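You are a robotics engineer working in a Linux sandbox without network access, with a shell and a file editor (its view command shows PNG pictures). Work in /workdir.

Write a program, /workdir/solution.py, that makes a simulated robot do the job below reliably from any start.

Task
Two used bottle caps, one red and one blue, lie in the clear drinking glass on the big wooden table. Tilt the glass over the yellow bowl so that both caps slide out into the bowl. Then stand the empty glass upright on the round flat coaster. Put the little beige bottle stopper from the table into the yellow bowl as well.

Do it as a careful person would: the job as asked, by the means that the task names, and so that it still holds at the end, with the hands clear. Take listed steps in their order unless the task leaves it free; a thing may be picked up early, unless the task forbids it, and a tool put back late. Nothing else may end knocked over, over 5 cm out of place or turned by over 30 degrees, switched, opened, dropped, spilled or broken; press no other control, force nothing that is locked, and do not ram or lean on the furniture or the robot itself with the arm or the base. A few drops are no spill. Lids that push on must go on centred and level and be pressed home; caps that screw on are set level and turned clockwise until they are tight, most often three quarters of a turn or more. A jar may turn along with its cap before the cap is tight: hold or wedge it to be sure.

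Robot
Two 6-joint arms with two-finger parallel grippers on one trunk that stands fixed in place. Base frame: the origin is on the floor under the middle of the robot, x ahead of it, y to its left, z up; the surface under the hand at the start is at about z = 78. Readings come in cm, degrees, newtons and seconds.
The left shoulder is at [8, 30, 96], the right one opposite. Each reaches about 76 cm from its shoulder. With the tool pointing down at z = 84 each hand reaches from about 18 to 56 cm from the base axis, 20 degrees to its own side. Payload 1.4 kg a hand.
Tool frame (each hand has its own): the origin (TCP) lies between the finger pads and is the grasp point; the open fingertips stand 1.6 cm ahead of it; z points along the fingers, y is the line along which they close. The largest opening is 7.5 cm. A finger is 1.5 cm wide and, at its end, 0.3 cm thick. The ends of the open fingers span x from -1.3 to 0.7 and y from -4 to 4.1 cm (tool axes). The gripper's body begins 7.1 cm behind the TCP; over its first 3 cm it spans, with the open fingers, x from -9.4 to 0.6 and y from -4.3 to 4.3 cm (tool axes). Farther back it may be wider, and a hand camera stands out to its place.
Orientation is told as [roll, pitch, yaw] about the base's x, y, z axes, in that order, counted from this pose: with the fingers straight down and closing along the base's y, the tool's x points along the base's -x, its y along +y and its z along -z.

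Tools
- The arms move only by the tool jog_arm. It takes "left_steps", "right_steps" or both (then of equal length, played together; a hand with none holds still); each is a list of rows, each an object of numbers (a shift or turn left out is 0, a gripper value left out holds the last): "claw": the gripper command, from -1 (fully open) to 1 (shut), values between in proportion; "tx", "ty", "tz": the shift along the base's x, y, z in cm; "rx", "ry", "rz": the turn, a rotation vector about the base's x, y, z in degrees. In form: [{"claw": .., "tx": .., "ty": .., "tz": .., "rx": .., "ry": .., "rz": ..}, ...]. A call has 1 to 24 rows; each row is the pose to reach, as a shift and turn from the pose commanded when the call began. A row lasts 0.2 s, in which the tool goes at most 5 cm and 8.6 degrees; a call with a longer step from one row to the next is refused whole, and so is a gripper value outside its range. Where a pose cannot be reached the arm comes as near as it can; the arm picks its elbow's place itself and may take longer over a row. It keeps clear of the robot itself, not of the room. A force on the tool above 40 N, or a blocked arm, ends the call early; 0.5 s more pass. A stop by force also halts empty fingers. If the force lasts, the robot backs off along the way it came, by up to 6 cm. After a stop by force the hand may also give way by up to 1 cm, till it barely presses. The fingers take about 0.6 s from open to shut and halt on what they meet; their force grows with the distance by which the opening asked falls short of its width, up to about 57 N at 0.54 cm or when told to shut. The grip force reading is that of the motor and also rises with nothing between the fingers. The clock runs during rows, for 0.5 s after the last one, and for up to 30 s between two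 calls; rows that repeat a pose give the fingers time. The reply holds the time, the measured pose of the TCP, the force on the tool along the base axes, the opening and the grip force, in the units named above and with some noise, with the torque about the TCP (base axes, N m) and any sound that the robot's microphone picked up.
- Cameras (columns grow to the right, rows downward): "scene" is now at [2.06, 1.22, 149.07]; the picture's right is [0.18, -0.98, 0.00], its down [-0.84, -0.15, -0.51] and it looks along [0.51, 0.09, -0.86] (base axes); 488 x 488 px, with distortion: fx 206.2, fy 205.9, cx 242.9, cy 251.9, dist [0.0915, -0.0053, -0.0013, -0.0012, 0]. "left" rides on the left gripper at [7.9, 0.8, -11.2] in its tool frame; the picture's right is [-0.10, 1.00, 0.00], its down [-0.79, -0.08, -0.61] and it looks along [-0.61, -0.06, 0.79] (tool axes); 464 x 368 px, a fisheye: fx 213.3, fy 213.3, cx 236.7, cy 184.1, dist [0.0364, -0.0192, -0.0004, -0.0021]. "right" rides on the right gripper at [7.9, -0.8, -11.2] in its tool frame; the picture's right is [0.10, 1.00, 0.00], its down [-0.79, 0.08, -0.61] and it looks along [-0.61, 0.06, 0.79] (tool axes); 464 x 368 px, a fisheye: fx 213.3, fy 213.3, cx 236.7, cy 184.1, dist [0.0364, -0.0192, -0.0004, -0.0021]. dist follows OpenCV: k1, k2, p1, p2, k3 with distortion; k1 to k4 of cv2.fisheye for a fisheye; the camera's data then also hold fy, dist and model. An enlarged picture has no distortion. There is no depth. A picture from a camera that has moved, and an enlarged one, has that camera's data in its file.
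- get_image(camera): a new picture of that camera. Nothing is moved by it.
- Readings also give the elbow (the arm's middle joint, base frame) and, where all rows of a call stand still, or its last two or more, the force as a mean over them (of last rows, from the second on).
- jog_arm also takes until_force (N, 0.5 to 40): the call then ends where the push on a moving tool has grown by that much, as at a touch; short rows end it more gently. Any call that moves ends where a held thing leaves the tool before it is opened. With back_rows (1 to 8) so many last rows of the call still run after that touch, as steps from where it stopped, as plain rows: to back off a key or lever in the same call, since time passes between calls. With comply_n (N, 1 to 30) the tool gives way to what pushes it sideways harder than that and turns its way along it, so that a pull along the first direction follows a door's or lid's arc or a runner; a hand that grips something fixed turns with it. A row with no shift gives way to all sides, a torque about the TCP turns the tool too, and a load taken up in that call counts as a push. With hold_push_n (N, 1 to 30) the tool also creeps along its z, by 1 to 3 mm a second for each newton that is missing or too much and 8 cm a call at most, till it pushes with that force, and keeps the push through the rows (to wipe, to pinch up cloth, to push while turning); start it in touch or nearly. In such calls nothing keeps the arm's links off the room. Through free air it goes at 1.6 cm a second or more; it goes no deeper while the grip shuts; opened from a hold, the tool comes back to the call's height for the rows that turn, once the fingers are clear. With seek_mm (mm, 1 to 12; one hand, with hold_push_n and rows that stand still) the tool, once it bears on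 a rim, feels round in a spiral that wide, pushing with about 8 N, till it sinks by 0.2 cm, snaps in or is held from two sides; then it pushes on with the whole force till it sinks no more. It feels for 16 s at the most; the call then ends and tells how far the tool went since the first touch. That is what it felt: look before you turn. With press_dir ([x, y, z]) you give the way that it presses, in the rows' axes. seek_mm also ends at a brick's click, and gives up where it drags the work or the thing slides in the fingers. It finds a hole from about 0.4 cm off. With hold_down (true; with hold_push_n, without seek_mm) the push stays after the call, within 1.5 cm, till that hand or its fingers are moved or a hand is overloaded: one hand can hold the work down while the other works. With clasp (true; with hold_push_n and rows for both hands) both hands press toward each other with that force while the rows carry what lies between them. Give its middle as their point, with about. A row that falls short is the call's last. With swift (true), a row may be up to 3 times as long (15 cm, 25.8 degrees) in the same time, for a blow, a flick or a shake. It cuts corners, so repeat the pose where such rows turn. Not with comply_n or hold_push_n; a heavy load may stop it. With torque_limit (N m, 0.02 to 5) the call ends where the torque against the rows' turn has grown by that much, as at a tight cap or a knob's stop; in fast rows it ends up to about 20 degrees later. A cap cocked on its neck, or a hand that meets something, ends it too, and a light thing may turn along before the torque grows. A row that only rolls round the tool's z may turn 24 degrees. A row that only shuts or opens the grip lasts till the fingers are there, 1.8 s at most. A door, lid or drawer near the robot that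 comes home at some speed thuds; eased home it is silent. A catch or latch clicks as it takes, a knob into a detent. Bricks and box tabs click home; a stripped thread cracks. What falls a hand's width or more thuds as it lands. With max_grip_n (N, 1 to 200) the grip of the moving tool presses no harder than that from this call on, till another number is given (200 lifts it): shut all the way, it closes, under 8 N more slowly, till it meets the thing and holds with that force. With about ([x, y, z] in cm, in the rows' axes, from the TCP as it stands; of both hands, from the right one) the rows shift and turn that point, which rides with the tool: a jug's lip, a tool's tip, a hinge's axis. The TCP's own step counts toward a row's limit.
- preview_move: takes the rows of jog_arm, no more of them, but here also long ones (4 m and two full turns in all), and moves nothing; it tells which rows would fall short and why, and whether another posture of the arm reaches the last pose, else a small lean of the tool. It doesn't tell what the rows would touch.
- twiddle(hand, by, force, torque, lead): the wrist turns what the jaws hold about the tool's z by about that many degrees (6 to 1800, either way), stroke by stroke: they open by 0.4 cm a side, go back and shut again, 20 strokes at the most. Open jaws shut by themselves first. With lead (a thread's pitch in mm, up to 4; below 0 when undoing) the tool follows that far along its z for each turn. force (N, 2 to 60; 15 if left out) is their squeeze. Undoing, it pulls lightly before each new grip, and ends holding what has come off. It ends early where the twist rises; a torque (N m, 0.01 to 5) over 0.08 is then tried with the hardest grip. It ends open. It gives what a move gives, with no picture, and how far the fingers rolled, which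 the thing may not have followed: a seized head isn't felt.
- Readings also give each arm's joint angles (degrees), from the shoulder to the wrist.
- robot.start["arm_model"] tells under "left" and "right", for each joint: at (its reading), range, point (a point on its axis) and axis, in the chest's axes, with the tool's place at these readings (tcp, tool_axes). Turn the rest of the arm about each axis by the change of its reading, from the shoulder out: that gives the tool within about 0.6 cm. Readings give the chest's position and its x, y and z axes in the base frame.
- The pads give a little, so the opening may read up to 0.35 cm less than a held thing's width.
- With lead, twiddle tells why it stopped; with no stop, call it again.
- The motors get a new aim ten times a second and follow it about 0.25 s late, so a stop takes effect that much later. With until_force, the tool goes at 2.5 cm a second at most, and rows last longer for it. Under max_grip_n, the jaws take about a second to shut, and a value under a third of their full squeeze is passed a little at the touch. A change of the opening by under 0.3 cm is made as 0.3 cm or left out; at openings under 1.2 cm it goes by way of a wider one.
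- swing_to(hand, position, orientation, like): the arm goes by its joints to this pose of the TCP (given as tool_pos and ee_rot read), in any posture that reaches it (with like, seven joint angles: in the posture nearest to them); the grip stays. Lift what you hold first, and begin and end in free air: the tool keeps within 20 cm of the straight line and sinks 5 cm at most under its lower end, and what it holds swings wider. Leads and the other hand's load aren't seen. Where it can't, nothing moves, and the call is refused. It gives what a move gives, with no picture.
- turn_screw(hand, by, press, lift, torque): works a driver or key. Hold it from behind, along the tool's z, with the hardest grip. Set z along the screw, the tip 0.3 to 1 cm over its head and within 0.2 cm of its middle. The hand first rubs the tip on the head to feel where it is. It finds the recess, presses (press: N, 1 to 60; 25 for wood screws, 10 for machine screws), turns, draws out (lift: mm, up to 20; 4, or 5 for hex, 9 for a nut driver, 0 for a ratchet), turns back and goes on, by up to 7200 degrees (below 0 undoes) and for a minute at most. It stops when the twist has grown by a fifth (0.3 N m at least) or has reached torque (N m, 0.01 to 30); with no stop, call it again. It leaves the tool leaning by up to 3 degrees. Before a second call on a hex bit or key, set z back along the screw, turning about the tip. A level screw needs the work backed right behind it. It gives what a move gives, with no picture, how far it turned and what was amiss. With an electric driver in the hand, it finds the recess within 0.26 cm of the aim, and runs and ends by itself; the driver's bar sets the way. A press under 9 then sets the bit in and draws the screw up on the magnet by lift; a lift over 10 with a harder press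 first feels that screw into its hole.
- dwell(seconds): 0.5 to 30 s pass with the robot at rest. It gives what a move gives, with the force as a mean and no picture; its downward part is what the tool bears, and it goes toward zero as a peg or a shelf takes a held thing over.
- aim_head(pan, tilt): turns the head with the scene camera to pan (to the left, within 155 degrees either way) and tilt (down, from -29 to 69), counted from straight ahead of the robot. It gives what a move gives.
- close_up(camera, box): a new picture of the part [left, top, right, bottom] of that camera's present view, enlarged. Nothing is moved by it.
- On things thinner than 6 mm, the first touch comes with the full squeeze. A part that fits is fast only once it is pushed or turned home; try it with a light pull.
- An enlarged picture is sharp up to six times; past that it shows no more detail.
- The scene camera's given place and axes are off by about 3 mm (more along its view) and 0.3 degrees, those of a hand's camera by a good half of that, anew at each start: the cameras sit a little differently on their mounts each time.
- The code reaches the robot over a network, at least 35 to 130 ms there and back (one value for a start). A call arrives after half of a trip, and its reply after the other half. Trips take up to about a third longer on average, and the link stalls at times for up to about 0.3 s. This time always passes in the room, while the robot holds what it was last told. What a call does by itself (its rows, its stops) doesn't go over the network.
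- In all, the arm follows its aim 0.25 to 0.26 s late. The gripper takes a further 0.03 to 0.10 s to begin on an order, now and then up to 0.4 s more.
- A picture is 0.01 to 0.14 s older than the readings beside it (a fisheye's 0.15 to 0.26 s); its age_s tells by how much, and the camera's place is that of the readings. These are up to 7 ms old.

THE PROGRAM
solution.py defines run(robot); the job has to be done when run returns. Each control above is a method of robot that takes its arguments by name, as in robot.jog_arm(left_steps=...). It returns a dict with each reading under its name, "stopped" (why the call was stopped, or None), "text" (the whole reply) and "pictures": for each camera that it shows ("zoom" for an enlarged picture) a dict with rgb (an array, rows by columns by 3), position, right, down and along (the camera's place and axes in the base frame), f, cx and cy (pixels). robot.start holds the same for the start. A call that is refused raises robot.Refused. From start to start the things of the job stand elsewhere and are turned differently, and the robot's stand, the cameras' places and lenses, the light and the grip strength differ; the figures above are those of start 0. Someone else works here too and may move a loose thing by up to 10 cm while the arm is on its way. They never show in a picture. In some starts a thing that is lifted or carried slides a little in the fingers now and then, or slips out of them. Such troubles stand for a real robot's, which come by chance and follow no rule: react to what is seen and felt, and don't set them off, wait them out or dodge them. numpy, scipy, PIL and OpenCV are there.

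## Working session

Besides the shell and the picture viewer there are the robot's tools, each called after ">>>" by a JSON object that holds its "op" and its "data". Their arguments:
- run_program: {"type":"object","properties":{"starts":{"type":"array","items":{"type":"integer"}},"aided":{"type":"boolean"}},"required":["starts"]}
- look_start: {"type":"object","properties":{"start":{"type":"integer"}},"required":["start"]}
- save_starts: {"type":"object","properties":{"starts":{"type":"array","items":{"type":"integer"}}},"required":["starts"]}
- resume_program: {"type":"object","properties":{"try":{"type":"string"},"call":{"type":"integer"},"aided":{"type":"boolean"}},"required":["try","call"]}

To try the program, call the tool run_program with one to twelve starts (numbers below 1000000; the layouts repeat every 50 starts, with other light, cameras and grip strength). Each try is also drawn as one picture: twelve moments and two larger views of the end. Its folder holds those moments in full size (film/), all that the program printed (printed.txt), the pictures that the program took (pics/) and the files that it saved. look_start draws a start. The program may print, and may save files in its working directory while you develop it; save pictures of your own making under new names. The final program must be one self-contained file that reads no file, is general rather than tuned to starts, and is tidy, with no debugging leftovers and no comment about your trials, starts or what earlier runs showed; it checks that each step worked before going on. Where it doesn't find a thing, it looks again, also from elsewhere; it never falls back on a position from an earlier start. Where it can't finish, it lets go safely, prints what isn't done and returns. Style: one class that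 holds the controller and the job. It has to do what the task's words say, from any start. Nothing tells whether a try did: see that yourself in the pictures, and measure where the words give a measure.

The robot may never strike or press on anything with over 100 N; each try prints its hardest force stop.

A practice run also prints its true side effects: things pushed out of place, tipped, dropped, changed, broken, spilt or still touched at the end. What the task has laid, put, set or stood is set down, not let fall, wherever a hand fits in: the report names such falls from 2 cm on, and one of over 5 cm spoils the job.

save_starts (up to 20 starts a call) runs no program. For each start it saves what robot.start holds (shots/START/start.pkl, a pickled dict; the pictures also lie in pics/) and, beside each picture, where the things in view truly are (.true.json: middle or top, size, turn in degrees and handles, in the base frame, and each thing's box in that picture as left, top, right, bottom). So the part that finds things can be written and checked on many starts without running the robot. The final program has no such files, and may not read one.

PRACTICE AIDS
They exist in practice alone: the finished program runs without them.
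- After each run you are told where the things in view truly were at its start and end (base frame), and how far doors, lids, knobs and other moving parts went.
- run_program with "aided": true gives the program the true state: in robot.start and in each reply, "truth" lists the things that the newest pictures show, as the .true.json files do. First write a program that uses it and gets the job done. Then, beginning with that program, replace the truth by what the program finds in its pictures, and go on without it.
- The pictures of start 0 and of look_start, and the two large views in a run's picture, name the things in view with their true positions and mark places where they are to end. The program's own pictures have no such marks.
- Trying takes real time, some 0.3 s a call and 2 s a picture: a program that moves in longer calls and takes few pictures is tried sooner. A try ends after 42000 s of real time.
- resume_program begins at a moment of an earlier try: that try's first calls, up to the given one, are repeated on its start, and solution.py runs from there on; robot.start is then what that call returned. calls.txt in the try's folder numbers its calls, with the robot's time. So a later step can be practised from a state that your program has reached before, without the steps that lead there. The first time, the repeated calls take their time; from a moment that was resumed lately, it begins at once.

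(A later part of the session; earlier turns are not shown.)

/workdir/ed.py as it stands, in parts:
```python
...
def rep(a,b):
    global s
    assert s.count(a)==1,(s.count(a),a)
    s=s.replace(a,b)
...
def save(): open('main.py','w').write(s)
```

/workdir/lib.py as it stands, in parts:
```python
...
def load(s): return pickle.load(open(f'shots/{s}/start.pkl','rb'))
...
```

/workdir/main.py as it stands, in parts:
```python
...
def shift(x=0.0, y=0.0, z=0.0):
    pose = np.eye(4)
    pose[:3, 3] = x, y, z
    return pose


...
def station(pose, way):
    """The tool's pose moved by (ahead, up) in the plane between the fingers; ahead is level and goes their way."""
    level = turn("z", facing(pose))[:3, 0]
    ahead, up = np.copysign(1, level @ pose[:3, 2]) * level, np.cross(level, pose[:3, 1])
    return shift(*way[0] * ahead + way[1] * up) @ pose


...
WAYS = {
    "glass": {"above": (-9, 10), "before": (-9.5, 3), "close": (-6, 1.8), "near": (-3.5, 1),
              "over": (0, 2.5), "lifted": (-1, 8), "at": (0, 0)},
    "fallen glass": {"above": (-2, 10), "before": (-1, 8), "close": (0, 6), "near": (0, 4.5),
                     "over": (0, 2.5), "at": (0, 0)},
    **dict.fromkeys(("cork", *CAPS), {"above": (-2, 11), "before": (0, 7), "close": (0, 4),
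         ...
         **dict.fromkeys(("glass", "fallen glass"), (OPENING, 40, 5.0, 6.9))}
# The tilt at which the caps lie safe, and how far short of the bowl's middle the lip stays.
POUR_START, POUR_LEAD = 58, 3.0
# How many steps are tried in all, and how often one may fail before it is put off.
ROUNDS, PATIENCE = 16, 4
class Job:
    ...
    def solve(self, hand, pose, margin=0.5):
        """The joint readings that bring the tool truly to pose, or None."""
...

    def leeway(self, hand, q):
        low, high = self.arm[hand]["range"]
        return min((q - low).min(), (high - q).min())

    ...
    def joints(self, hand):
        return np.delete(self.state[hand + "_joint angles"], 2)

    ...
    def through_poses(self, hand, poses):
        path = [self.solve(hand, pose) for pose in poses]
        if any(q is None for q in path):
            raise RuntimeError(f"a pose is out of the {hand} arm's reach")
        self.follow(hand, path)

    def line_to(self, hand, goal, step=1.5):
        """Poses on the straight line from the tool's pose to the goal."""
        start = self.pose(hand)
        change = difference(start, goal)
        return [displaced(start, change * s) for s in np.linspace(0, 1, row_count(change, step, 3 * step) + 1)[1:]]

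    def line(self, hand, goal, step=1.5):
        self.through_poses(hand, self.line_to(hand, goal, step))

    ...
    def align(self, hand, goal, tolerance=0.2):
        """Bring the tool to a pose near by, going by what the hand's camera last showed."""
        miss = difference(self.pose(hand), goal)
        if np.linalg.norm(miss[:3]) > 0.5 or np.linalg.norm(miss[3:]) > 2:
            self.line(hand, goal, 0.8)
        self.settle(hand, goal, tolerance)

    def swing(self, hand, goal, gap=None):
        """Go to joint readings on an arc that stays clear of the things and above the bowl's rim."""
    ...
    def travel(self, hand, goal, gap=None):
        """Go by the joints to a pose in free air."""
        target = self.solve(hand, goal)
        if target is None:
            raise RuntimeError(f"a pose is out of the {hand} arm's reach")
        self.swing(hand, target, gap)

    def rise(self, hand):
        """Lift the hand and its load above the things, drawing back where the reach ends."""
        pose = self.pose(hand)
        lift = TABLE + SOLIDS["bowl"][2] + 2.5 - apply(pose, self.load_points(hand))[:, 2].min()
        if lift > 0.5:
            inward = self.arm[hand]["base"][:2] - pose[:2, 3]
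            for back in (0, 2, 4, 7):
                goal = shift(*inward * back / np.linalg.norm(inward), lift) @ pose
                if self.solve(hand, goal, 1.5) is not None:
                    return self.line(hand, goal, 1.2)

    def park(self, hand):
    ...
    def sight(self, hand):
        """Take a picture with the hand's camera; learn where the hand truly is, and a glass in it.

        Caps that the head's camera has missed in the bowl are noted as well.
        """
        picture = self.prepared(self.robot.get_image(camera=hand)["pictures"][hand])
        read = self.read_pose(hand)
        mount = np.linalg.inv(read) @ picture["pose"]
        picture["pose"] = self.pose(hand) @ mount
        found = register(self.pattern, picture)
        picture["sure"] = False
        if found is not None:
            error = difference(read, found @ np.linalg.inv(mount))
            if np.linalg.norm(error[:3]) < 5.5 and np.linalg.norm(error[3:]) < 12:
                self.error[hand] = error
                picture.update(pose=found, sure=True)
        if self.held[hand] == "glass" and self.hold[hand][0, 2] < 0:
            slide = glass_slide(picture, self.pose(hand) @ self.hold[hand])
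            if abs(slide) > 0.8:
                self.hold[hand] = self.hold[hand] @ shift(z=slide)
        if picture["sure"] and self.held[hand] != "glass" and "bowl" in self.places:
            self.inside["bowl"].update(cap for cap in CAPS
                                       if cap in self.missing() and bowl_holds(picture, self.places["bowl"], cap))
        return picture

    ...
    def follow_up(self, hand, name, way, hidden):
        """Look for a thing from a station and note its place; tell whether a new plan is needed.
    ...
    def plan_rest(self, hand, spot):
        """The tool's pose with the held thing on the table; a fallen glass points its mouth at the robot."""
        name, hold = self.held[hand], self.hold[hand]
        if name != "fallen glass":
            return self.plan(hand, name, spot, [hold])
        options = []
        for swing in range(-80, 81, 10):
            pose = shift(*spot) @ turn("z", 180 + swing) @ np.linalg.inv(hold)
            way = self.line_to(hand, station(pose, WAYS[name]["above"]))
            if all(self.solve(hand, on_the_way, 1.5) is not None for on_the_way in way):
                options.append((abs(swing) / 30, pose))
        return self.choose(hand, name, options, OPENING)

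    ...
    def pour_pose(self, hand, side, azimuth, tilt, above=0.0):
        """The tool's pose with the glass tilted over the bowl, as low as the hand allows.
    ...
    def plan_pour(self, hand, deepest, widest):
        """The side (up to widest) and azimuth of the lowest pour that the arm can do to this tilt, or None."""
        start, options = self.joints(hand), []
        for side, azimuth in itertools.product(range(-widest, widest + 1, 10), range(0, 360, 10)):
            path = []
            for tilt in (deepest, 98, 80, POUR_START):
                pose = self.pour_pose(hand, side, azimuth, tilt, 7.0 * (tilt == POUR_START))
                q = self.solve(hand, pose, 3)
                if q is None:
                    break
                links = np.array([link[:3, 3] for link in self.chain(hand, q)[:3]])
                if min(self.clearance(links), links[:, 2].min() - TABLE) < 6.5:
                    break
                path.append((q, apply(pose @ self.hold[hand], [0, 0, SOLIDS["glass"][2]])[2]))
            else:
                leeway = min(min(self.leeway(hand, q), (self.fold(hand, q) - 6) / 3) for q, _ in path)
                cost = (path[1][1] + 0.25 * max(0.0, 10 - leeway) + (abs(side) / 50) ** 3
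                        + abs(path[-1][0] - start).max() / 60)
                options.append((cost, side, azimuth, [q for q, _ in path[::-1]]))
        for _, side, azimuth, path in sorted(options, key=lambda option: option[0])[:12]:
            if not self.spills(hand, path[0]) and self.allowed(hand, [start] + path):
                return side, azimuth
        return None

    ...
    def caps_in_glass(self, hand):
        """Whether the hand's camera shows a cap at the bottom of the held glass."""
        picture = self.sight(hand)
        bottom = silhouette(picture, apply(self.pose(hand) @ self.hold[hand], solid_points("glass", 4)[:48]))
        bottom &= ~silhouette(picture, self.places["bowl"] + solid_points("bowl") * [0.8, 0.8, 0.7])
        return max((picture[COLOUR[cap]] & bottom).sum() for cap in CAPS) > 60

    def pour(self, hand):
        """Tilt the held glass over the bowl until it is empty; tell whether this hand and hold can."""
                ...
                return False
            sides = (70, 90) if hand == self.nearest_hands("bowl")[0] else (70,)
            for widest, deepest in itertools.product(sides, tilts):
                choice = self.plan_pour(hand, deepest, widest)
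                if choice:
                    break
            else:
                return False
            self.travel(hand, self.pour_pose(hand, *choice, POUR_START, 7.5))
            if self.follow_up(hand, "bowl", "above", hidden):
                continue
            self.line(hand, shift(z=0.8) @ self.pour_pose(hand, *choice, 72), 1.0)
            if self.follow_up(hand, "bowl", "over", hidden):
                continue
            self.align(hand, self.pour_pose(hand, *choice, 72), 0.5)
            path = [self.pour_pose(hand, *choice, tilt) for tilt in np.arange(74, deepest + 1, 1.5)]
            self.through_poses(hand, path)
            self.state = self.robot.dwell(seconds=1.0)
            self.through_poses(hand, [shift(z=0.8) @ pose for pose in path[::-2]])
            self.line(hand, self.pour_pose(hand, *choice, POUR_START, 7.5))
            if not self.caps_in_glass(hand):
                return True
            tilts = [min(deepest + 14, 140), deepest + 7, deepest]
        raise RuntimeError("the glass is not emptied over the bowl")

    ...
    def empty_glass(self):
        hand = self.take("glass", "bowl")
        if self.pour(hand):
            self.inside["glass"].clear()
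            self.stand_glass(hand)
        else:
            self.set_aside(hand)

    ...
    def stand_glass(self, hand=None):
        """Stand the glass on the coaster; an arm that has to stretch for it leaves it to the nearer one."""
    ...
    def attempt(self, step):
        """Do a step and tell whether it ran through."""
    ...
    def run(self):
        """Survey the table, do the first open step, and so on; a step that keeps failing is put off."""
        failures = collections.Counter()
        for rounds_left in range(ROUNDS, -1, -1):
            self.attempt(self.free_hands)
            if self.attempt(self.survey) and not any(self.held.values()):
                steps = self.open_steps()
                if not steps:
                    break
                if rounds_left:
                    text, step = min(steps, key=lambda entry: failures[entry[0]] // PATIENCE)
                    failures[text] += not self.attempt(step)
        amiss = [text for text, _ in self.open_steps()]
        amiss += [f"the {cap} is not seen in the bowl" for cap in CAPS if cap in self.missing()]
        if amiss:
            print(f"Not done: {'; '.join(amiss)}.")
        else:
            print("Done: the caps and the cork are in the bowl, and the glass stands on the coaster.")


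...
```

```bash
cd /workdir && cat ed.py && cat mk.sh && cat > e13.py <<'EOF'
exec(open('ed.py').read())
rep('''            self.travel(hand, self.pour_pose(hand, *choice, POUR_START, 7.5))
            if self.follow_up(hand, "bowl", "above", hidden):
                continue
            self.line(hand, shift(z=0.8) @ self.pour_pose(hand, *choice, 72), 1.0)
            if self.follow_up(hand, "bowl", "over", hidden):
                continue
            self.align(hand, self.pour_pose(hand, *choice, 72), 0.5)
            path = [self.pour_pose(hand, *choice, tilt) for tilt in np.arange(74, deepest + 1, 1.5)]
            self.through_poses(hand, path)
            self.state = self.robot.dwell(seconds=1.0)
            self.through_poses(hand, [shift(z=0.8) @ pose for pose in path[::-2]])
            self.line(hand, self.pour_pose(hand, *choice, POUR_START, 7.5))
            if not self.caps_in_glass(hand):
''','''            self.travel(hand, self.pour_pose(hand, *choice, POUR_START, POUR_ABOVE))
            above = self.joints(hand)
            if self.follow_up(hand, "bowl", "above", hidden):
                continue
            low = shift(z=0.8) @ self.pour_pose(hand, *choice, 72)
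            if not self.reaches(hand, self.line_to(hand, low, 1.0)):
                continue
            self.line(hand, low, 1.0)
            if self.follow_up(hand, "bowl", "over", hidden):
                continue
            down = [self.pour_pose(hand, *choice, tilt) for tilt in np.arange(74, deepest + 1, 1.5)]
            back = [shift(z=0.8) @ pose for pose in down[::-2]]
            if not self.reaches(hand, down + back):
                continue
            self.align(hand, self.pour_pose(hand, *choice, 72), 0.5)
            self.inside["glass"].clear()
            self.through_poses(hand, down)
            self.state = self.robot.dwell(seconds=1.0)
            self.through_poses(hand, back)
            self.swing(hand, above)
            if not self.caps_in_glass(hand):
''')
rep('''pose = self.pour_pose(hand, side, azimuth, tilt, 7.0 * (tilt == POUR_START))''',
    '''pose = self.pour_pose(hand, side, azimuth, tilt, POUR_ABOVE * (tilt == POUR_START))''')
rep('''# The tilt at which the caps lie safe, and how far short of the bowl's middle the lip stays.
POUR_START, POUR_LEAD = 58, 3.0
''','''# The tilt at which the caps lie safe, how high over the table the glass comes to the bowl,
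# and how far short of the bowl's middle its lip stays.
POUR_START, POUR_ABOVE, POUR_LEAD = 58, 7.5, 3.0
''')
rep('''        if self.pour(hand):
            self.inside["glass"].clear()
            self.stand_glass(hand)
''','''        if self.pour(hand):
            self.stand_glass(hand)
''')
rep('''    def leeway(self, hand, q):
''','''    def reaches(self, hand, poses, margin=0.5):
        return all(self.solve(hand, pose, margin) is not None for pose in poses)

    def leeway(self, hand, q):
''')
rep('''            way = self.line_to(hand, station(pose, WAYS[name]["above"]))
            if all(self.solve(hand, on_the_way, 1.5) is not None for on_the_way in way):
''','''            if self.reaches(hand, self.line_to(hand, station(pose, WAYS[name]["above"])), 1.5):
''')
rep('''                if self.solve(hand, goal, 1.5) is not None:
                    return self.line(hand, goal, 1.2)
''','''                if self.reaches(hand, [goal], 1.5):
                    return self.line(hand, goal, 1.2)
''')
rep('''                    failures[text] += not self.attempt(step)
''','''                    failures[text] = failures[text] % PATIENCE + (not self.attempt(step))
''')
save()
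EOF
python e13.py && diff main.py main_v12.py | head -100; cat devwrap.py
```

```text
s=open('main.py').read()
def rep(a,b):
    global s
    assert s.count(a)==1,(s.count(a),a)
    s=s.replace(a,b)
def between(a,b,new):
    global s
    assert s.count(a)==1,(s.count(a),a)
    i=s.index(a); j=s.index(b,i)
    s=s[:i]+new+s[j:]
def save(): open('main.py','w').write(s)
cat main.py devwrap.py > solution.py
586,588c586,587
< # The tilt at which the caps lie safe, how high over the table the glass comes to the bowl,
< # and how far short of the bowl's middle its lip stays.
< POUR_START, POUR_ABOVE, POUR_LEAD = 58, 7.5, 3.0
---
> # The tilt at which the caps lie safe, and how far short of the bowl's middle the lip stays.
> POUR_START, POUR_LEAD = 58, 3.0
675,677d673
<     def reaches(self, hand, poses, margin=0.5):
<         return all(self.solve(hand, pose, margin) is not None for pose in poses)
< 
808c804
<                 if self.reaches(hand, [goal], 1.5):
---
>                 if self.solve(hand, goal, 1.5) is not None:
1073c1069,1070
<             if self.reaches(hand, self.line_to(hand, station(pose, WAYS[name]["above"])), 1.5):
---
>             way = self.line_to(hand, station(pose, WAYS[name]["above"]))
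>             if all(self.solve(hand, on_the_way, 1.5) is not None for on_the_way in way):
1234c1231
<                 pose = self.pour_pose(hand, side, azimuth, tilt, POUR_ABOVE * (tilt == POUR_START))
---
>                 pose = self.pour_pose(hand, side, azimuth, tilt, 7.0 * (tilt == POUR_START))
1281,1282c1278
<             self.travel(hand, self.pour_pose(hand, *choice, POUR_START, POUR_ABOVE))
<             above = self.joints(hand)
---
>             self.travel(hand, self.pour_pose(hand, *choice, POUR_START, 7.5))
1285,1288c1281
<             low = shift(z=0.8) @ self.pour_pose(hand, *choice, 72)
<             if not self.reaches(hand, self.line_to(hand, low, 1.0)):
<                 continue
<             self.line(hand, low, 1.0)
---
>             self.line(hand, shift(z=0.8) @ self.pour_pose(hand, *choice, 72), 1.0)
1291,1294d1283
<             down = [self.pour_pose(hand, *choice, tilt) for tilt in np.arange(74, deepest + 1, 1.5)]
<             back = [shift(z=0.8) @ pose for pose in down[::-2]]
<             if not self.reaches(hand, down + back):
<                 continue
1296,1297c1285,1286
<             self.inside["glass"].clear()
<             self.through_poses(hand, down)
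---
>             path = [self.pour_pose(hand, *choice, tilt) for tilt in np.arange(74, deepest + 1, 1.5)]
>             self.through_poses(hand, path)
1299,1300c1288,1289
<             self.through_poses(hand, back)
<             self.swing(hand, above)
---
>             self.through_poses(hand, [shift(z=0.8) @ pose for pose in path[::-2]])
>             self.line(hand, self.pour_pose(hand, *choice, POUR_START, 7.5))
1310a1300
>             self.inside["glass"].clear()
1402c1392
<                     failures[text] = failures[text] % PATIENCE + (not self.attempt(step))
---
>                     failures[text] += not self.attempt(step)


import pickle as _pk, traceback as _tb
_out=open('trace.txt','w')
def _f(a):
    if isinstance(a,np.ndarray):
        if a.shape==(4,4): return 'P'+str(a[:3,3].round(2).tolist())
        return str(a.round(2).tolist()) if a.size<8 else 'arr'
    if isinstance(a,(tuple,list)): return '('+','.join(_f(x) for x in a[:6])+')'
    if isinstance(a,dict): return 'pic' if 'rgb' in a else '{'+','.join(k+':'+_f(v) for k,v in a.items())+'}'
    if isinstance(a,(float,np.floating)): return f'{a:.2f}'
    return 'fn' if callable(a) else str(a)
class _Rec:
    def __init__(s,r): s._r=r; s.start=r.start; s.Refused=r.Refused; s.log=[('start',r.start,r.start)]; s.st=r.start; s.T={}; s.job=None
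    def __getattr__(s,n):
        def call(**k):
            r=getattr(s._r,n)(**k)
            if 'left_tool_pos' in r: s.st=r
            r2=dict(r); r2['args']=k
            if s.job is not None: r2['job']=_pk.loads(_pk.dumps({a:getattr(s.job,a) for a in('error','held','hold','places','width')}))
            s.log.append((k.get('camera',n) if n=='get_image' else n,r2,s.st))
            ex=[l for l in r['text'].split('\n') if 'reach' in l or 'sound' in l or 'short' in l or 'heard' in l]
            if r.get('stopped') or (ex and n!='preview_move') or 'short' in r['text']: print(len(s.log)-1,'!!',n,r.get('stopped'),ex,file=_out)
            for t in r.get('truth',[]):
                o=s.T.get(t['name']); 
                if 'cap' in t['name'] or 'bread' in t['name']: continue
                if o is None or np.linalg.norm(np.subtract(o,t['centre']))>0.4: print(len(s.log)-1,'   truth',t['name'],t['centre'],t.get('tilt'),file=_out); s.T[t['name']]=t['centre']
            return r
        return call
def run(robot):
    rec=_Rec(robot); job=Job(rec); rec.job=job
    def wrap(o,n,extra=None,pre=False):
        fn=getattr(o,n) if o is job else o[n]
        def w(*a,**k):
            if pre: print(len(rec.log)-1,'>>',n,*[_f(x) for x in a],file=_out)
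            r=fn(*a,**k)
            if not pre or extra: print(len(rec.log)-1,'  ',n,*[_f(x) for x in a],'->',_f(r),extra(a,r) if extra else '',file=_out)
            return r
        if o is job: setattr(o,n,w)
        else: o[n]=w
    for n in TRACE_PRE:
        if hasattr(job,n): wrap(job,n,pre=True)
    wrap(job,'survey',lambda a,r:_f(job.places)+str(job.inside)+str({k:v for k,v in job.lying.items() if v is not None}),True)
    wrap(job,'sight',lambda a,r:f"{r['sure']} {_f(job.error[a[0]])} gap {job.gap(a[0])}")
    wrap(job,'align',lambda a,r:_f(difference(a[1],job.pose(a[0]))))
    wrap(job,'touch_down',lambda a,r:_f(difference(a[1],job.pose(a[0]))))
    for n in TRACE_POST:
        if hasattr(job,n): wrap(job,n)
    for n in TRACE_FN:
        if n in globals(): wrap(globals(),n)
    try: job.run()
    except Exception: _tb.print_exc(file=_out); print(_tb.format_exc().strip().split('\n')[-1])
    finally: _out.flush(); _pk.dump(rec.log,open('log.pkl','wb'))
TRACE_PRE=['take','put','pour','set_aside','let_go','approach','search','free_hands']
TRACE_POST=['plan_pour','caps_in_glass','look','plan_into','glass_on_coaster']
TRACE_FN=['glass_is_at','glass_slide']
```

```bash
cd /workdir && cp main.py main_v13.py && sh mk.sh && python -c "import ast;ast.parse(open('solution.py').read())" && awk 'length>120' main.py | wc -l
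```

```text
0
```

>>> {"op": "run_program", "data": {"starts": [42,92,142,192,38,7,27,31], "aided": true}}

```text
start 42: the program ran to its end; ended at 180 s after 126 calls; force stops 0; side effects: none; picture: runs/032_start42/film.png
truly, at the start (base frame, cm): ribbed glass middle [56.0, 0.0, 82.7], turned 90.0 degrees; enamel bowl middle [73.2, 17.1, 81.1], turned 115.0 degrees; cork coaster middle [51.1, -28.3, 78.3], turned 119.0 degrees; cork middle [48.2, 18.1, 79.9], turned -174.0 degrees
truly, at the end (base frame, cm): ribbed glass middle [51.4, -28.2, 83.3], turned 59.0 degrees; enamel bowl middle [73.2, 17.1, 81.1], turned 115.0 degrees; used crown cap middle [73.3, 19.1, 79.1], turned -123.0 degrees; cork coaster middle [51.1, -28.3, 78.3], turned 119.0 degrees; cork middle [71.1, 15.8, 79.6], turned 74.0 degrees
Done: the caps and the cork are in the bowl, and the glass stands on the coaster.

start 92: the program ran to its end; ended at 182 s after 129 calls; force stops 0; side effects: none; picture: runs/032_start92/film.png
truly, at the start (base frame, cm): ribbed glass middle [56.0, 0.0, 82.7], turned 90.0 degrees; enamel bowl middle [73.2, 17.1, 81.1], turned 115.0 degrees; cork coaster middle [51.1, -28.3, 78.3], turned 119.0 degrees; cork middle [48.2, 18.1, 79.9], turned -174.0 degrees
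truly, at the end (base frame, cm): ribbed glass middle [51.7, -28.2, 83.3], turned 53.0 degrees; enamel bowl middle [73.2, 17.1, 81.1], turned 115.0 degrees; used crown cap middle [75.0, 15.2, 78.7], turned -166.0 degrees; cork coaster middle [51.1, -28.3, 78.3], turned 119.0 degrees; cork middle [71.6, 17.9, 79.5], turned -92.0 degrees
Done: the caps and the cork are in the bowl, and the glass stands on the coaster.

start 142: the program ran to its end; ended at 193 s after 127 calls; force stops 0; side effects: none; picture: runs/032_start142/film.png
truly, at the start (base frame, cm): ribbed glass middle [56.0, 0.0, 82.7], turned 90.0 degrees; enamel bowl middle [73.2, 17.1, 81.1], turned 115.0 degrees; cork coaster middle [51.1, -28.3, 78.3], turned 119.0 degrees; cork middle [48.2, 18.1, 79.9], turned -174.0 degrees
truly, at the end (base frame, cm): ribbed glass middle [51.6, -28.3, 83.3], turned 58.0 degrees; enamel bowl middle [73.2, 17.1, 81.1], turned 115.0 degrees; cork coaster middle [51.1, -28.3, 78.3], turned 119.0 degrees; cork middle [71.6, 16.1, 79.5], turned 97.0 degrees
Done: the caps and the cork are in the bowl, and the glass stands on the coaster.

start 192: the program ran to its end; ended at 192 s after 140 calls; force stops 0; side effects: none; picture: runs/032_start192/film.png
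truly, at the start (base frame, cm): ribbed glass middle [56.0, 0.0, 82.7], turned 90.0 degrees; enamel bowl middle [73.2, 17.1, 81.1], turned 115.0 degrees; cork coaster middle [51.1, -28.3, 78.3], turned 119.0 degrees; cork middle [48.2, 18.1, 79.9], turned -174.0 degrees
truly, at the end (base frame, cm): ribbed glass middle [51.7, -28.3, 83.3], turned 50.0 degrees; enamel bowl middle [73.2, 17.1, 81.1], turned 115.0 degrees; used crown cap middle [73.6, 18.4, 78.7], turned -81.0 degrees; cork coaster middle [51.1, -28.3, 78.3], turned 119.0 degrees; cork middle [71.8, 15.4, 79.5], turned 76.0 degrees
Done: the caps and the cork are in the bowl, and the glass stands on the coaster.

start 38: the program ran to its end; ended at 189 s after 130 calls; force stops 0; side effects: none; picture: runs/032_start38/film.png
truly, at the start (base frame, cm): ribbed glass middle [56.0, -5.0, 82.7], turned 90.0 degrees; enamel bowl middle [71.0, 11.1, 81.1], turned -109.0 degrees; cork coaster middle [52.8, -26.1, 78.3], turned -75.0 degrees; cork middle [46.6, -7.2, 79.9], turned 159.0 degrees
truly, at the end (base frame, cm): ribbed glass middle [53.4, -26.2, 83.3], turned 111.0 degrees; enamel bowl middle [71.0, 11.1, 81.1], turned -109.0 degrees; used crown cap middle [73.1, 12.7, 78.7], turned 126.0 degrees; used crown cap middle [70.1, 13.6, 78.7], turned 34.0 degrees; cork coaster middle [52.8, -26.1, 78.3], turned -75.0 degrees; cork middle [69.0, 11.3, 79.5], turned -103.0 degrees
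Done: the caps and the cork are in the bowl, and the glass stands on the coaster.

start 7: the program ran to its end; ended at 320 s after 215 calls; force stops 0; side effects: none; picture: runs/032_start7/film.png
truly, at the start (base frame, cm): ribbed glass middle [56.0, -5.0, 82.7], turned 90.0 degrees; enamel bowl middle [72.5, 22.2, 81.1], turned 119.0 degrees; cork coaster middle [49.2, -27.2, 78.3], turned 28.0 degrees; cork middle [49.6, -5.4, 79.9], turned -62.0 degrees
truly, at the end (base frame, cm): ribbed glass middle [50.1, -27.2, 83.3], turned 28.0 degrees; enamel bowl middle [72.5, 22.2, 81.1], turned 119.0 degrees; cork coaster middle [49.2, -27.2, 78.3], turned 28.0 degrees; cork middle [75.0, 22.9, 79.9], turned -64.0 degrees
Mishap: the coaster doesn't stay where it was seen
Done: the caps and the cork are in the bowl, and the glass stands on the coaster.

start 27: the program ran to its end; ended at 187 s after 127 calls; force stops 0; side effects: none; picture: runs/032_start27/film.png
truly, at the start (base frame, cm): ribbed glass middle [56.0, -5.0, 82.7], turned 90.0 degrees; enamel bowl middle [71.0, 19.6, 81.1], turned -126.0 degrees; cork coaster middle [56.3, -19.6, 78.3], turned -20.0 degrees; cork middle [50.2, 13.7, 79.9], turned 94.0 degrees
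truly, at the end (base frame, cm): ribbed glass middle [56.8, -19.3, 83.3], turned 72.0 degrees; enamel bowl middle [71.0, 19.6, 81.1], turned -126.0 degrees; used crown cap middle [71.1, 21.7, 78.7], turned -109.0 degrees; cork coaster middle [56.3, -19.6, 78.3], turned -20.0 degrees; cork middle [69.8, 18.9, 79.5], turned 86.0 degrees
Done: the caps and the cork are in the bowl, and the glass stands on the coaster.

start 31: the program ran to its end; ended at 275 s after 186 calls; force stops 0; side effects: none; picture: runs/032_start31/film.png
truly, at the start (base frame, cm): ribbed glass middle [66.0, -5.0, 82.7], turned 90.0 degrees; enamel bowl middle [58.3, 22.1, 81.1], turned 144.0 degrees; cork coaster middle [60.7, -16.7, 78.3], turned -107.0 degrees; cork middle [68.5, 2.6, 79.9], turned 166.0 degrees
truly, at the end (base frame, cm): ribbed glass middle [61.2, -16.5, 83.3], turned 23.0 degrees; enamel bowl middle [58.3, 22.1, 81.1], turned 144.0 degrees; used crown cap middle [56.0, 20.3, 79.1], turned 33.0 degrees; used crown cap middle [58.2, 21.2, 78.7], turned -76.0 degrees; cork coaster middle [60.7, -16.7, 78.3], turned -107.0 degrees; cork middle [60.6, 22.4, 79.8], turned 46.0 degrees
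Done: the caps and the cork are in the bowl, and the glass stands on the coaster.
```

```bash
cd /workdir && ls runs/032_start7 && cut -c1-230 runs/032_start7/trace.txt | sed -n 1,200p
```

```text
calls.txt
film
film.png
log.pkl
pics
printed.txt
solution.py
trace.txt
0 >> free_hands
0 >> survey
1    truth ribbed glass [56.0, -5.0, 82.7] 0
1    truth enamel bowl [72.5, 22.2, 81.1] 0
1    truth cork coaster [49.2, -27.2, 78.3] 0
1    truth cork [49.6, -5.4, 79.9] 0
7    survey -> None {glass:[56.34, -5.53, 78.0],bowl:[73.11, 21.79, 78.0],coaster:[49.61, -27.74, 78.0],cork:[50.06, -5.86, 78.0]}{'bowl': set(), 'glass': {'blue cap', 'red cap'}}{}
7    glass_on_coaster -> False 
7 >> take glass bowl
7 >> approach left glass glass fn (above,before,close) 7.50
10    sight left -> pic True [0.75, 0.14, -0.95, 1.87, 1.39, -1.55] gap 7.52
11    glass_is_at pic [56.34, -5.53, 78.0] -> True 
11    look left glass -> ([56.34, -5.53, 78.0],None) 
13    sight left -> pic True [0.82, 0.22, -0.91, 2.02, 1.38, -1.52] gap 7.52
14    look left glass -> ([56.33, -5.54, 78.0],None) 
16    sight left -> pic True [0.65, 0.03, -0.9, 1.88, 1.4, -1.81] gap 7.52
17    look left glass -> ([56.34, -5.54, 78.0],None) 
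20    sight left -> pic True [0.63, -0.05, -0.9, 1.72, 1.5, -2.05] gap 7.52
20    align left P[55.92, -5.54, 82.47] 0.25 -> None [-0.05, 0.03, -0.12, 0.13, 0.22, -0.28]
22    truth ribbed glass [56.1, -4.9, 90.9] 1
22 >> pour left
23    glass_slide pic P[56.45, -5.5, 86.27] -> 0.00 
23    sight left -> pic True [0.63, -0.11, -1.09, 1.74, 1.57, -1.89] gap 6.24
24    plan_pour left 116 70 -> (-60,270) 
25    truth ribbed glass [72.8, 30.7, 92.1] 56
26    glass_slide pic P[73.19, 33.97, 89.46] -> 0.12 
26    sight left -> pic True [0.68, -0.55, -0.8, -0.43, 1.55, -1.97] gap 6.24
26    look left bowl -> ([73.11, 21.79, 78.0],None) 
27    truth ribbed glass [72.9, 31.2, 89.7] 72
28    glass_slide pic P[73.22, 35.03, 88.18] -> 0.00 
28    sight left -> pic True [0.87, -0.19, -0.89, -0.38, 1.73, -1.69] gap 6.24
28    look left bowl -> ([73.11, 21.79, 78.0],None) 
28    align left P[72.73, 30.63, 89.51] 0.50 -> None [0.15, 0.36, 0.22, -0.07, 0.72, 0.3]
29 !! jog_arm None ['heard: thud, thud']
29    truth ribbed glass [73.3, 28.8, 93.7] 109
30    truth ribbed glass [73.4, 28.2, 94.7] 117
32    truth ribbed glass [72.8, 30.5, 90.2] 74
33    truth ribbed glass [72.9, 30.7, 92.6] 55
34    glass_slide pic P[73.3, 34.04, 89.98] -> 0.00 
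34    sight left -> pic True [0.67, -0.6, -0.91, -0.41, 1.6, -2.05] gap 6.24
34    caps_in_glass left -> False 
34 >> put left coaster fn
34 >> approach left glass coaster fn (above,over)
34 >> set_aside left
34 >> put left None fn
34 >> approach left glass None fn (above,over)
35    truth ribbed glass [44.4, 11.1, 93.0] 2
36    glass_slide pic P[44.76, 10.67, 88.24] -> 0.00 
36    sight left -> pic True [0.38, -0.11, -0.71, 1.04, 1.01, -1.69] gap 6.24
37    truth ribbed glass [52.8, 6.5, 85.2] 0
38    glass_slide pic P[53.12, 5.99, 80.48] -> 0.12 
38    sight left -> pic True [0.35, -0.19, -0.68, 1.1, 1.05, -1.88] gap 6.24
38    align left P[52.61, 6.2, 84.82] 0.30 -> None [0.12, -0.01, -0.02, 0.12, -0.04, -0.09]
40    truth ribbed glass [52.9, 6.6, 84.6] 0
42    truth ribbed glass [52.8, 6.6, 84.0] 0
44    truth ribbed glass [52.9, 6.6, 83.4] 0
46    truth ribbed glass [52.8, 6.7, 82.7] 0
48    touch_down left P[52.61, 6.2, 82.32] 2.50 -> None [0.3, 0.03, -0.08, -0.28, -0.74, 0.22]
48 >> let_go left glass 7.50
51 >> free_hands
51 >> survey
56    survey -> None {glass:[53.32, 6.04, 78.0],bowl:[73.09, 21.74, 78.0],coaster:[49.62, -27.74, 78.0],cork:[50.02, -5.86, 78.0]}{'bowl': {'blue cap', 'red cap'}, 'glass': set()}{}
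56    glass_on_coaster -> False 
56 >> take glass coaster
56 >> approach right glass glass fn (above,before,close) 7.50
59    sight right -> pic True [0.44, -0.72, -0.3, -2.47, -0.93, 0.62] gap 7.52
60    look right glass -> ([53.27, 6.03, 78.0],None) 
62    sight right -> pic True [0.59, -0.74, -0.4, -2.46, -0.96, 0.58] gap 7.52
63    look right glass -> ([53.28, 6.01, 78.0],None) 
65    sight right -> pic True [0.59, -0.75, -0.42, -2.5, -0.98, 0.45] gap 7.52
66    look right glass -> ([53.31, 6.03, 78.0],None) 
69    sight right -> pic True [0.46, -0.5, -0.48, -2.3, -1.23, 0.89] gap 7.52
70    align right P[52.98, 5.77, 82.47] 0.25 -> None [-0.05, -0.11, -0.14, -0.48, 0.76, -0.19]
72    truth ribbed glass [53.1, 6.5, 91.5] 1
72 >> put right coaster fn
72 >> approach right glass coaster fn (above,over)
73    truth ribbed glass [40.4, -27.6, 93.8] 1
74    glass_slide pic P[40.42, -28.04, 89.02] -> 0.00 
74    sight right -> pic True [0.13, -0.33, -0.21, -2.07, 0.27, 0.9] gap 5.84
74    look right coaster -> ([49.68, -27.71, 78.0],None) 
75    truth ribbed glass [49.7, -27.3, 85.7] 1
76    glass_slide pic P[49.75, -27.78, 80.96] -> 1.00 
76    sight right -> pic True [0.26, -0.35, -0.26, -2.03, 0.39, 0.86] gap 5.84
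76    look right coaster -> ([49.64, -27.72, 78.0],None) 
77    truth ribbed glass [49.8, -27.3, 90.5] 1
78    truth ribbed glass [40.7, -27.8, 92.6] 1
79    glass_slide pic P[40.82, -28.23, 88.8] -> -0.88 
79    sight right -> pic True [0.2, -0.49, -0.22, -2.08, 0.27, 0.51] gap 5.84
79    look right coaster -> ([49.7, -27.71, 78.0],None) 
80    truth ribbed glass [40.7, -27.7, 93.4] 1
81    glass_slide pic P[40.89, -28.11, 88.69] -> 0.38 
81    sight right -> pic True [0.16, -0.53, -0.23, -2.09, 0.25, 0.52] gap 5.84
81    look right coaster -> ([49.7, -27.72, 78.0],None) 
82    truth ribbed glass [49.8, -27.0, 85.6] 1
83    glass_slide pic P[49.89, -27.51, 80.94] -> 0.88 
83    sight right -> pic True [0.26, -0.34, -0.27, -2.01, 0.34, 0.94] gap 5.84
83    look right coaster -> ([49.64, -27.71, 78.0],None) 
84    truth ribbed glass [49.9, -27.0, 90.5] 1
85    truth ribbed glass [40.7, -27.8, 92.6] 1
86    glass_slide pic P[40.82, -28.27, 88.79] -> -0.88 
86    sight right -> pic True [0.18, -0.39, -0.21, -2.08, 0.25, 0.72] gap 5.84
86    look right coaster -> ([49.71, -27.69, 78.0],None) 
87    truth ribbed glass [40.7, -27.7, 93.3] 1
88    glass_slide pic P[40.88, -28.18, 88.66] -> 0.00 
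88    sight right -> pic True [0.17, -0.51, -0.24, -2.11, 0.27, 0.58] gap 5.84
88    look right coaster -> ([49.7, -27.7, 78.0],None) 
89    truth ribbed glass [49.8, -27.0, 85.6] 1
90    glass_slide pic P[49.85, -27.48, 80.96] -> 0.88 
90    sight right -> pic True [0.27, -0.31, -0.27, -2.05, 0.33, 0.85] gap 5.84
90    look right coaster -> ([49.65, -27.71, 78.0],None) 
91    truth ribbed glass [49.8, -27.0, 90.4] 1
92    truth ribbed glass [40.7, -27.8, 92.6] 1
93    glass_slide pic P[40.81, -28.24, 88.8] -> -1.00 
93    sight right -> pic True [0.19, -0.38, -0.24, -2.08, 0.25, 0.73] gap 5.84
93    look right coaster -> ([49.7, -27.7, 78.0],None) 
94    truth ribbed glass [40.7, -27.7, 93.5] 1
95    glass_slide pic P[40.79, -28.17, 88.74] -> 0.12 
95    sight right -> pic True [0.14, -0.47, -0.22, -2.11, 0.24, 0.54] gap 5.84
95    look right coaster -> ([49.68, -27.71, 78.0],None) 
96    truth ribbed glass [49.6, -27.1, 85.7] 1
97    glass_slide pic P[49.68, -27.61, 80.95] -> 1.00 
97    sight right -> pic True [0.25, -0.35, -0.28, -2.0, 0.37, 0.87] gap 5.84
97    look right coaster -> ([49.65, -27.71, 78.0],None) 
98    truth ribbed glass [49.7, -27.1, 90.4] 1
99    truth ribbed glass [40.7, -27.8, 92.6] 1
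100    glass_slide pic P[40.82, -28.23, 88.79] -> -0.62 
100    sight right -> pic True [0.19, -0.46, -0.23, -2.07, 0.28, 0.59] gap 5.84
100    look right coaster -> ([49.7, -27.7, 78.0],None) 
101    truth ribbed glass [49.7, -27.0, 84.7] 1
102    glass_slide pic P[49.82, -27.43, 80.96] -> -1.25 
102    sight right -> pic True [0.3, -0.39, -0.27, -2.09, 0.3, 0.74] gap 5.84
102    look right coaster -> ([49.63, -27.7, 78.0],None) 
103    truth ribbed glass [49.7, -26.9, 91.8] 1
103 >> free_hands
103 >> set_aside right
103 >> put right None fn
103 >> approach right glass None fn (above,over)
104    truth ribbed glass [45.9, 0.8, 92.8] 1
105    glass_slide pic P[46.17, 0.12, 87.78] -> 0.38 
105    sight right -> pic True [0.42, -0.74, -0.35, -2.55, -0.92, 0.64] gap 5.84
106    truth ribbed glass [52.8, 6.6, 85.3] 0
107    glass_slide pic P[52.97, 6.01, 80.29] -> 0.50 
107    sight right -> pic True [0.48, -0.76, -0.51, -2.54, -0.91, 0.67] gap 5.84
107    align right P[52.6, 5.69, 85.17] 0.30 -> None [-0.03, 0.02, -0.21, -0.13, 0.05, 0.14]
109    truth ribbed glass [52.7, 6.7, 84.6] 1
111    truth ribbed glass [52.8, 6.7, 84.0] 1
113    truth ribbed glass [52.8, 6.8, 83.5] 1
115    truth ribbed glass [52.8, 6.8, 82.9] 1
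118    touch_down right P[52.59, 5.69, 82.67] 2.50 -> None [0.24, 0.28, -0.37, 0.61, -0.9, 0.07]
118 >> let_go right glass 7.34
119    truth ribbed glass [53.1, 7.0, 82.7] 0
121 >> survey
126    survey -> None {glass:[53.42, 6.51, 78.0],bowl:[73.08, 21.75, 78.0],coaster:[49.61, -27.74, 78.0],cork:[49.99, -5.84, 78.0]}{'bowl': {'blue cap', 'red cap'}, 'glass': set()}{}
126    glass_on_coaster -> False 
126 >> take glass coaster
126 >> approach right glass glass fn (above,before,close) 7.50
129    sight right -> pic True [0.49, -0.78, -0.26, -2.44, -1.06, 0.63] gap 7.36
130    look right glass -> ([53.39, 6.47, 78.0],None) 
132    sight right -> pic True [0.55, -0.73, -0.41, -2.42, -1.03, 0.6] gap 7.36
133    look right glass -> ([53.39, 6.48, 78.0],None) 
135    sight right -> pic True [0.54, -0.7, -0.41, -2.45, -0.97, 0.47] gap 7.36
136    look right glass -> ([53.41, 6.48, 78.0],None) 
139    sight right -> pic True [0.37, -0.5, -0.5, -2.36, -0.93, 1.27] gap 7.36
143    align right P[53.08, 6.22, 82.47] 0.25 -> None [-0.16, 0.06, -0.13, -0.21, 0.36, 0.35]
145    truth ribbed glass [53.1, 7.1, 91.4] 1
145 >> put right coaster fn
145 >> approach right glass coaster fn (above,over)
146    truth ribbed glass [40.5, -27.5, 93.8] 1
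147    glass_slide pic P[40.63, -27.99, 89.07] -> 0.00 
147    sight right -> pic True [0.13, -0.35, -0.23, -2.11, 0.25, 0.84] gap 5.84
147    look right coaster -> ([49.68, -27.71, 78.0],None) 
148    truth ribbed glass [49.8, -27.1, 85.7] 1
149    glass_slide pic P[49.93, -27.63, 81.04] -> 0.88 
149    sight right -> pic True [0.25, -0.33, -0.28, -2.01, 0.31, 0.88] gap 5.84
149    look right coaster -> ([49.64, -27.72, 78.0],None) 
150    truth ribbed glass [49.8, -27.1, 90.4] 1
151    truth ribbed glass [40.6, -27.8, 92.5] 1
152    glass_slide pic P[40.82, -28.25, 88.72] -> -0.88 
152    sight right -> pic True [0.21, -0.34, -0.22, -2.04, 0.27, 0.79] gap 5.84
152    look right coaster -> ([49.69, -27.71, 78.0],None) 
153    truth ribbed glass [40.6, -27.9, 93.3] 1
154    glass_slide pic P[40.8, -28.35, 88.62] -> -0.25 
154    sight right -> pic True [0.16, -0.49, -0.25, -2.08, 0.25, 0.49] gap 5.84
154    look right coaster -> ([49.71, -27.7, 78.0],None) 
155    truth ribbed glass [49.7, -27.1, 85.7] 1
156    glass_slide pic P[49.84, -27.68, 81.02] -> 0.88 
156    sight right -> pic True [0.27, -0.58, -0.28, -1.97, 0.32, 0.62] gap 5.84
156    look right coaster -> ([49.64, -27.72, 78.0],None) 
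157    truth ribbed glass [49.7, -27.0, 90.5] 0
158    truth ribbed glass [40.6, -27.6, 92.5] 1
159    glass_slide pic P[40.79, -28.11, 88.76] -> -0.88 
159    sight right -> pic True [0.24, -0.46, -0.2, -2.15, 0.24, 0.6] gap 5.84
159    look right coaster -> ([49.7, -27.71, 78.0],None) 
160    truth ribbed glass [40.5, -27.6, 93.3] 1
161    glass_slide pic P[40.76, -28.1, 88.61] -> 0.00 
161    sight right -> pic True [0.16, -0.38, -0.24, -2.09, 0.29, 0.77] gap 5.84
161    look right coaster -> ([49.7, -27.7, 78.0],None) 
162    truth ribbed glass [49.7, -27.3, 85.6] 1
163    glass_slide pic P[49.85, -27.86, 80.96] -> 0.12 
163    sight right -> pic True [0.28, -0.4, -0.28, -1.91, 0.4, 0.92] gap 5.84
```

```bash
cd /workdir && md5sum main.py main_v13.py solution.py; cat ends.py; cat ends2.py; ls runs | tail -12
```

```text
dd20780f0654d531cd7b2ad023a24174  main.py
dd20780f0654d531cd7b2ad023a24174  main_v13.py
a243ce9df860e95000ce00e6de3c14c2  solution.py
import sys,glob,pickle
import numpy as np,cv2,types
from main import *
from PIL import Image
ims=[]
for d in sorted(glob.glob(f'runs/{sys.argv[1]}_*'),key=lambda x:int(x.split('start')[-1])):
    log=pickle.load(open(d+'/log.pkl','rb')); b=[r['job']['places']['bowl'] for n,r,st in log if 'bowl' in r.get('job',{}).get('places',{})][-1]
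    best=None
    for n,r,st in [l for l in log if l[0]=='close_up'][-4:]:
        p=r['pictures']['zoom']; p=dict(p,pose=camera_pose(p)); px=project(p,b+solid_points('bowl')*1.15)
        m=min(px.min(),488-px.max())
        if best is None or m>0 or m>best[0]: best=(m,p,px)
    m,p,px=best; c=(px.min(0)+px.max(0))/2; w=int(np.ptp(px,axis=0).max())
    im=cv2.resize(cv2.getRectSubPix(p['rgb'],(w,w),tuple(map(float,c))),(240,240),interpolation=cv2.INTER_CUBIC)
    cv2.putText(im,d.split('start')[-1],(5,20),0,0.7,(0,255,0),2); ims.append(im)
while len(ims)%6: ims.append(ims[0]*0)
Image.fromarray(np.vstack([np.hstack(ims[i:i+6]) for i in range(0,len(ims),6)])).save('v/m0.png')
"""bowl crops from the last saved zoom pictures of plain runs: ends2.py NNN"""
import sys,glob,json
import numpy as np,cv2
from main import *
from PIL import Image
ims=[]
for d in sorted(glob.glob(f'runs/{sys.argv[1]}_*'),key=lambda x:int(x.split('start')[-1])):
    best=None
    for f in sorted(glob.glob(d+'/pics/*_zoom.png'))[-3:]:
        rgb=np.array(Image.open(f).convert('RGB')); y=layers({'rgb':rgb})['yellow']
        n,l,st,c=cv2.connectedComponentsWithStats(np.uint8(y))
        if n>1:
            k=1+st[1:,4].argmax()
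            if best is None or st[k,4]>best[0]: best=(st[k,4],rgb,st[k])
    _,rgb,(x,y,w,h,_)=best; s=int(max(w,h)*1.2)
    im=cv2.resize(cv2.getRectSubPix(rgb,(s,s),(x+w/2,y+h/2)),(240,240),interpolation=cv2.INTER_CUBIC)
    cv2.putText(im,d.split('start')[-1],(5,20),0,0.7,(0,255,0),2); ims.append(im)
while len(ims)%6: ims.append(ims[0]*0)
Image.fromarray(np.vstack([np.hstack(ims[i:i+6]) for i in range(0,len(ims),6)])).save('v/m0.png')
031_start46
031_start47
031_start48
031_start49
032_start142
032_start192
032_start27
032_start31
032_start38
032_start42
032_start7
032_start92
```

```bash
cd /workdir && for f in runs/0[12][0-9]_*/trace.txt runs/03*/trace.txt; do awk -v f=$f '/glass_slide/{v=$NF+0; if(v>0.8) p=p" +"v; else if(v<-0.8) p=p" "v} END{if(p!="") print f,p}' $f; done | tail -70; cat > t70.py <<'EOF'
import pickle,numpy as np,cv2
from main import *
from PIL import Image
log=pickle.load(open('runs/032_start7/log.pkl','rb'))
ims=[]
for k in (74,76,79):
    n,r,st=log[k]; p=r['pictures']['right']
    ims.append(cv2.resize(p['rgb'][40:330,90:380],None,fx=2,fy=2,interpolation=cv2.INTER_CUBIC))
Image.fromarray(np.hstack(ims)).save('v/m1.png')
EOF
python t70.py
```

```text
runs/020_start206/trace.txt  -3
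runs/020_start224/trace.txt  -4
runs/021_start102/trace.txt  -3.12
runs/021_start109/trace.txt  +1 -0.88 +1 -1 +1 -1.12
runs/021_start16/trace.txt  -5
runs/021_start20/trace.txt  -1.75 -1.12
runs/021_start210/trace.txt  -2.5
runs/021_start24/trace.txt  +1 -1.12
runs/024_start213/trace.txt  -2.62 -2
runs/024_start217/trace.txt  +1
runs/025_start250/trace.txt  -1.75
runs/025_start253/trace.txt  +1 -1.12
runs/025_start259/trace.txt  -1.62
runs/026_start260/trace.txt  -2.38
runs/026_start309/trace.txt  +0.88 -1.12
runs/028_start181/trace.txt  +0.88
runs/028_start431/trace.txt  +0.88
runs/028_start89/trace.txt  +1 -1.5
runs/029_start357/trace.txt  -2.38
runs/030_start581/trace.txt  -1.25 -4.25
runs/030_start87/trace.txt  -3
runs/030_start90/trace.txt  -4.5
runs/032_start192/trace.txt  -1.62
runs/032_start31/trace.txt  +1 -0.88
runs/032_start7/trace.txt  +1 -0.88 +0.88 -0.88 +0.88 -1 +1 -1.25 +0.88 -0.88 +0.88 -0.88
runs/032_start92/trace.txt  -2.25
```

View /workdir/v/m1.png

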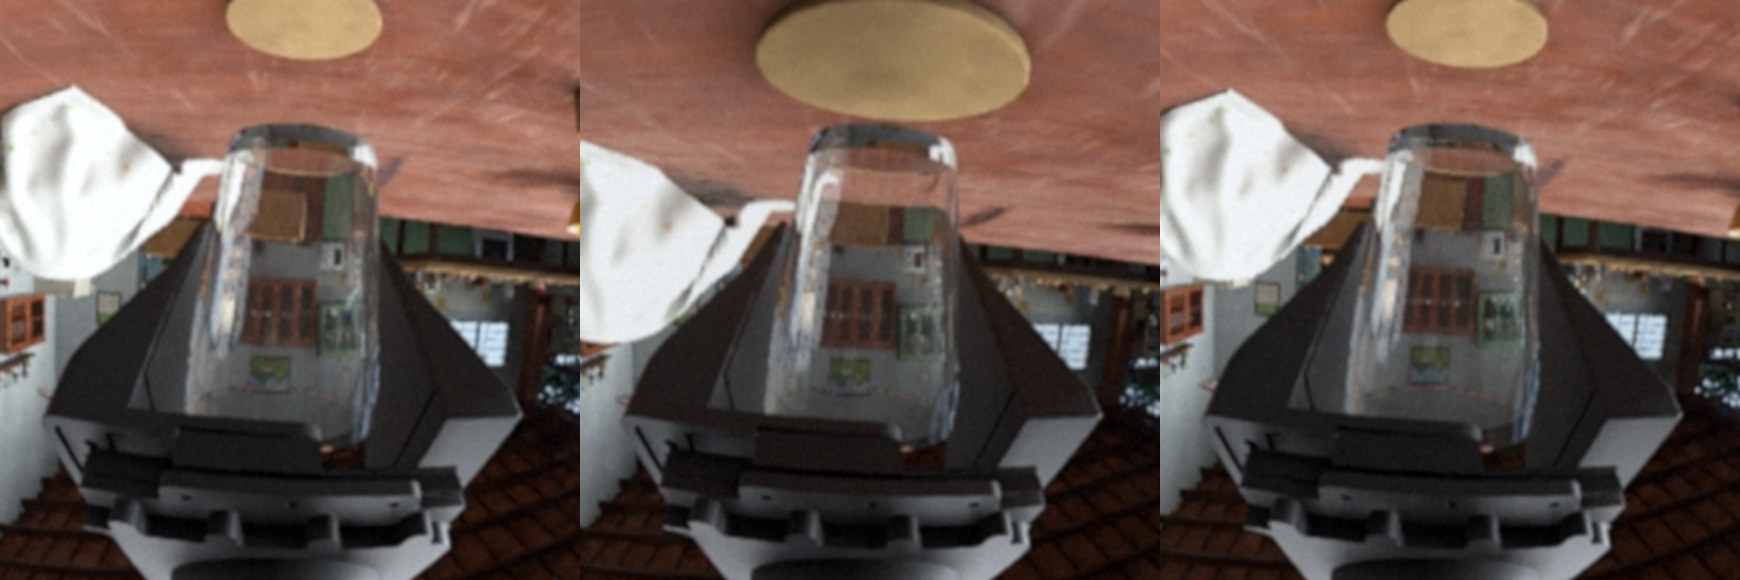

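```bash
cd /workdir && cat > e14.py <<'EOF'
exec(open('ed.py').read())
rep('''            if abs(slide) > 0.8:
''','''            if slide < -0.8:
''')
rep('''learn where the hand truly is, and a glass in it.
''','''learn where the hand truly is, and if a glass has slid down in it.
''')
save()
EOF
python e14.py && awk 'length>120{print FILENAME": "FNR}' main.py; grep -n -A4 'def sight' main.py; python ends.py 032
```

```text
928:    def sight(self, hand):
929-        """Take a picture with the hand's camera; learn where the hand truly is, and if a glass has slid down in it.
930-
931-        Caps that the head's camera has missed in the bowl are noted as well.
932-        """
```

View /workdir/v/m0.png

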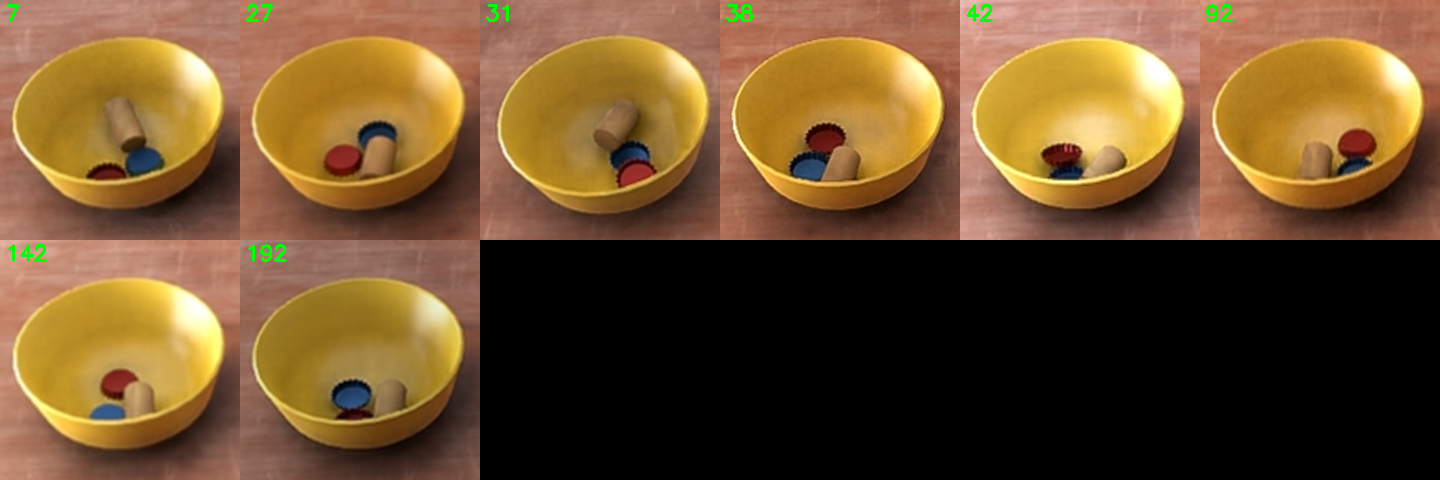

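```bash
cd /workdir && cp main.py main_v14.py && cp main.py solution.py && md5sum solution.py && python -m pyflakes solution.py 2>&1 | head; grep -n "open(\|pickle\|truth" solution.py
```

```text
7aba21685aa15c4f22b9ca7614f15e37  solution.py
python3.13: No module named pyflakes
```

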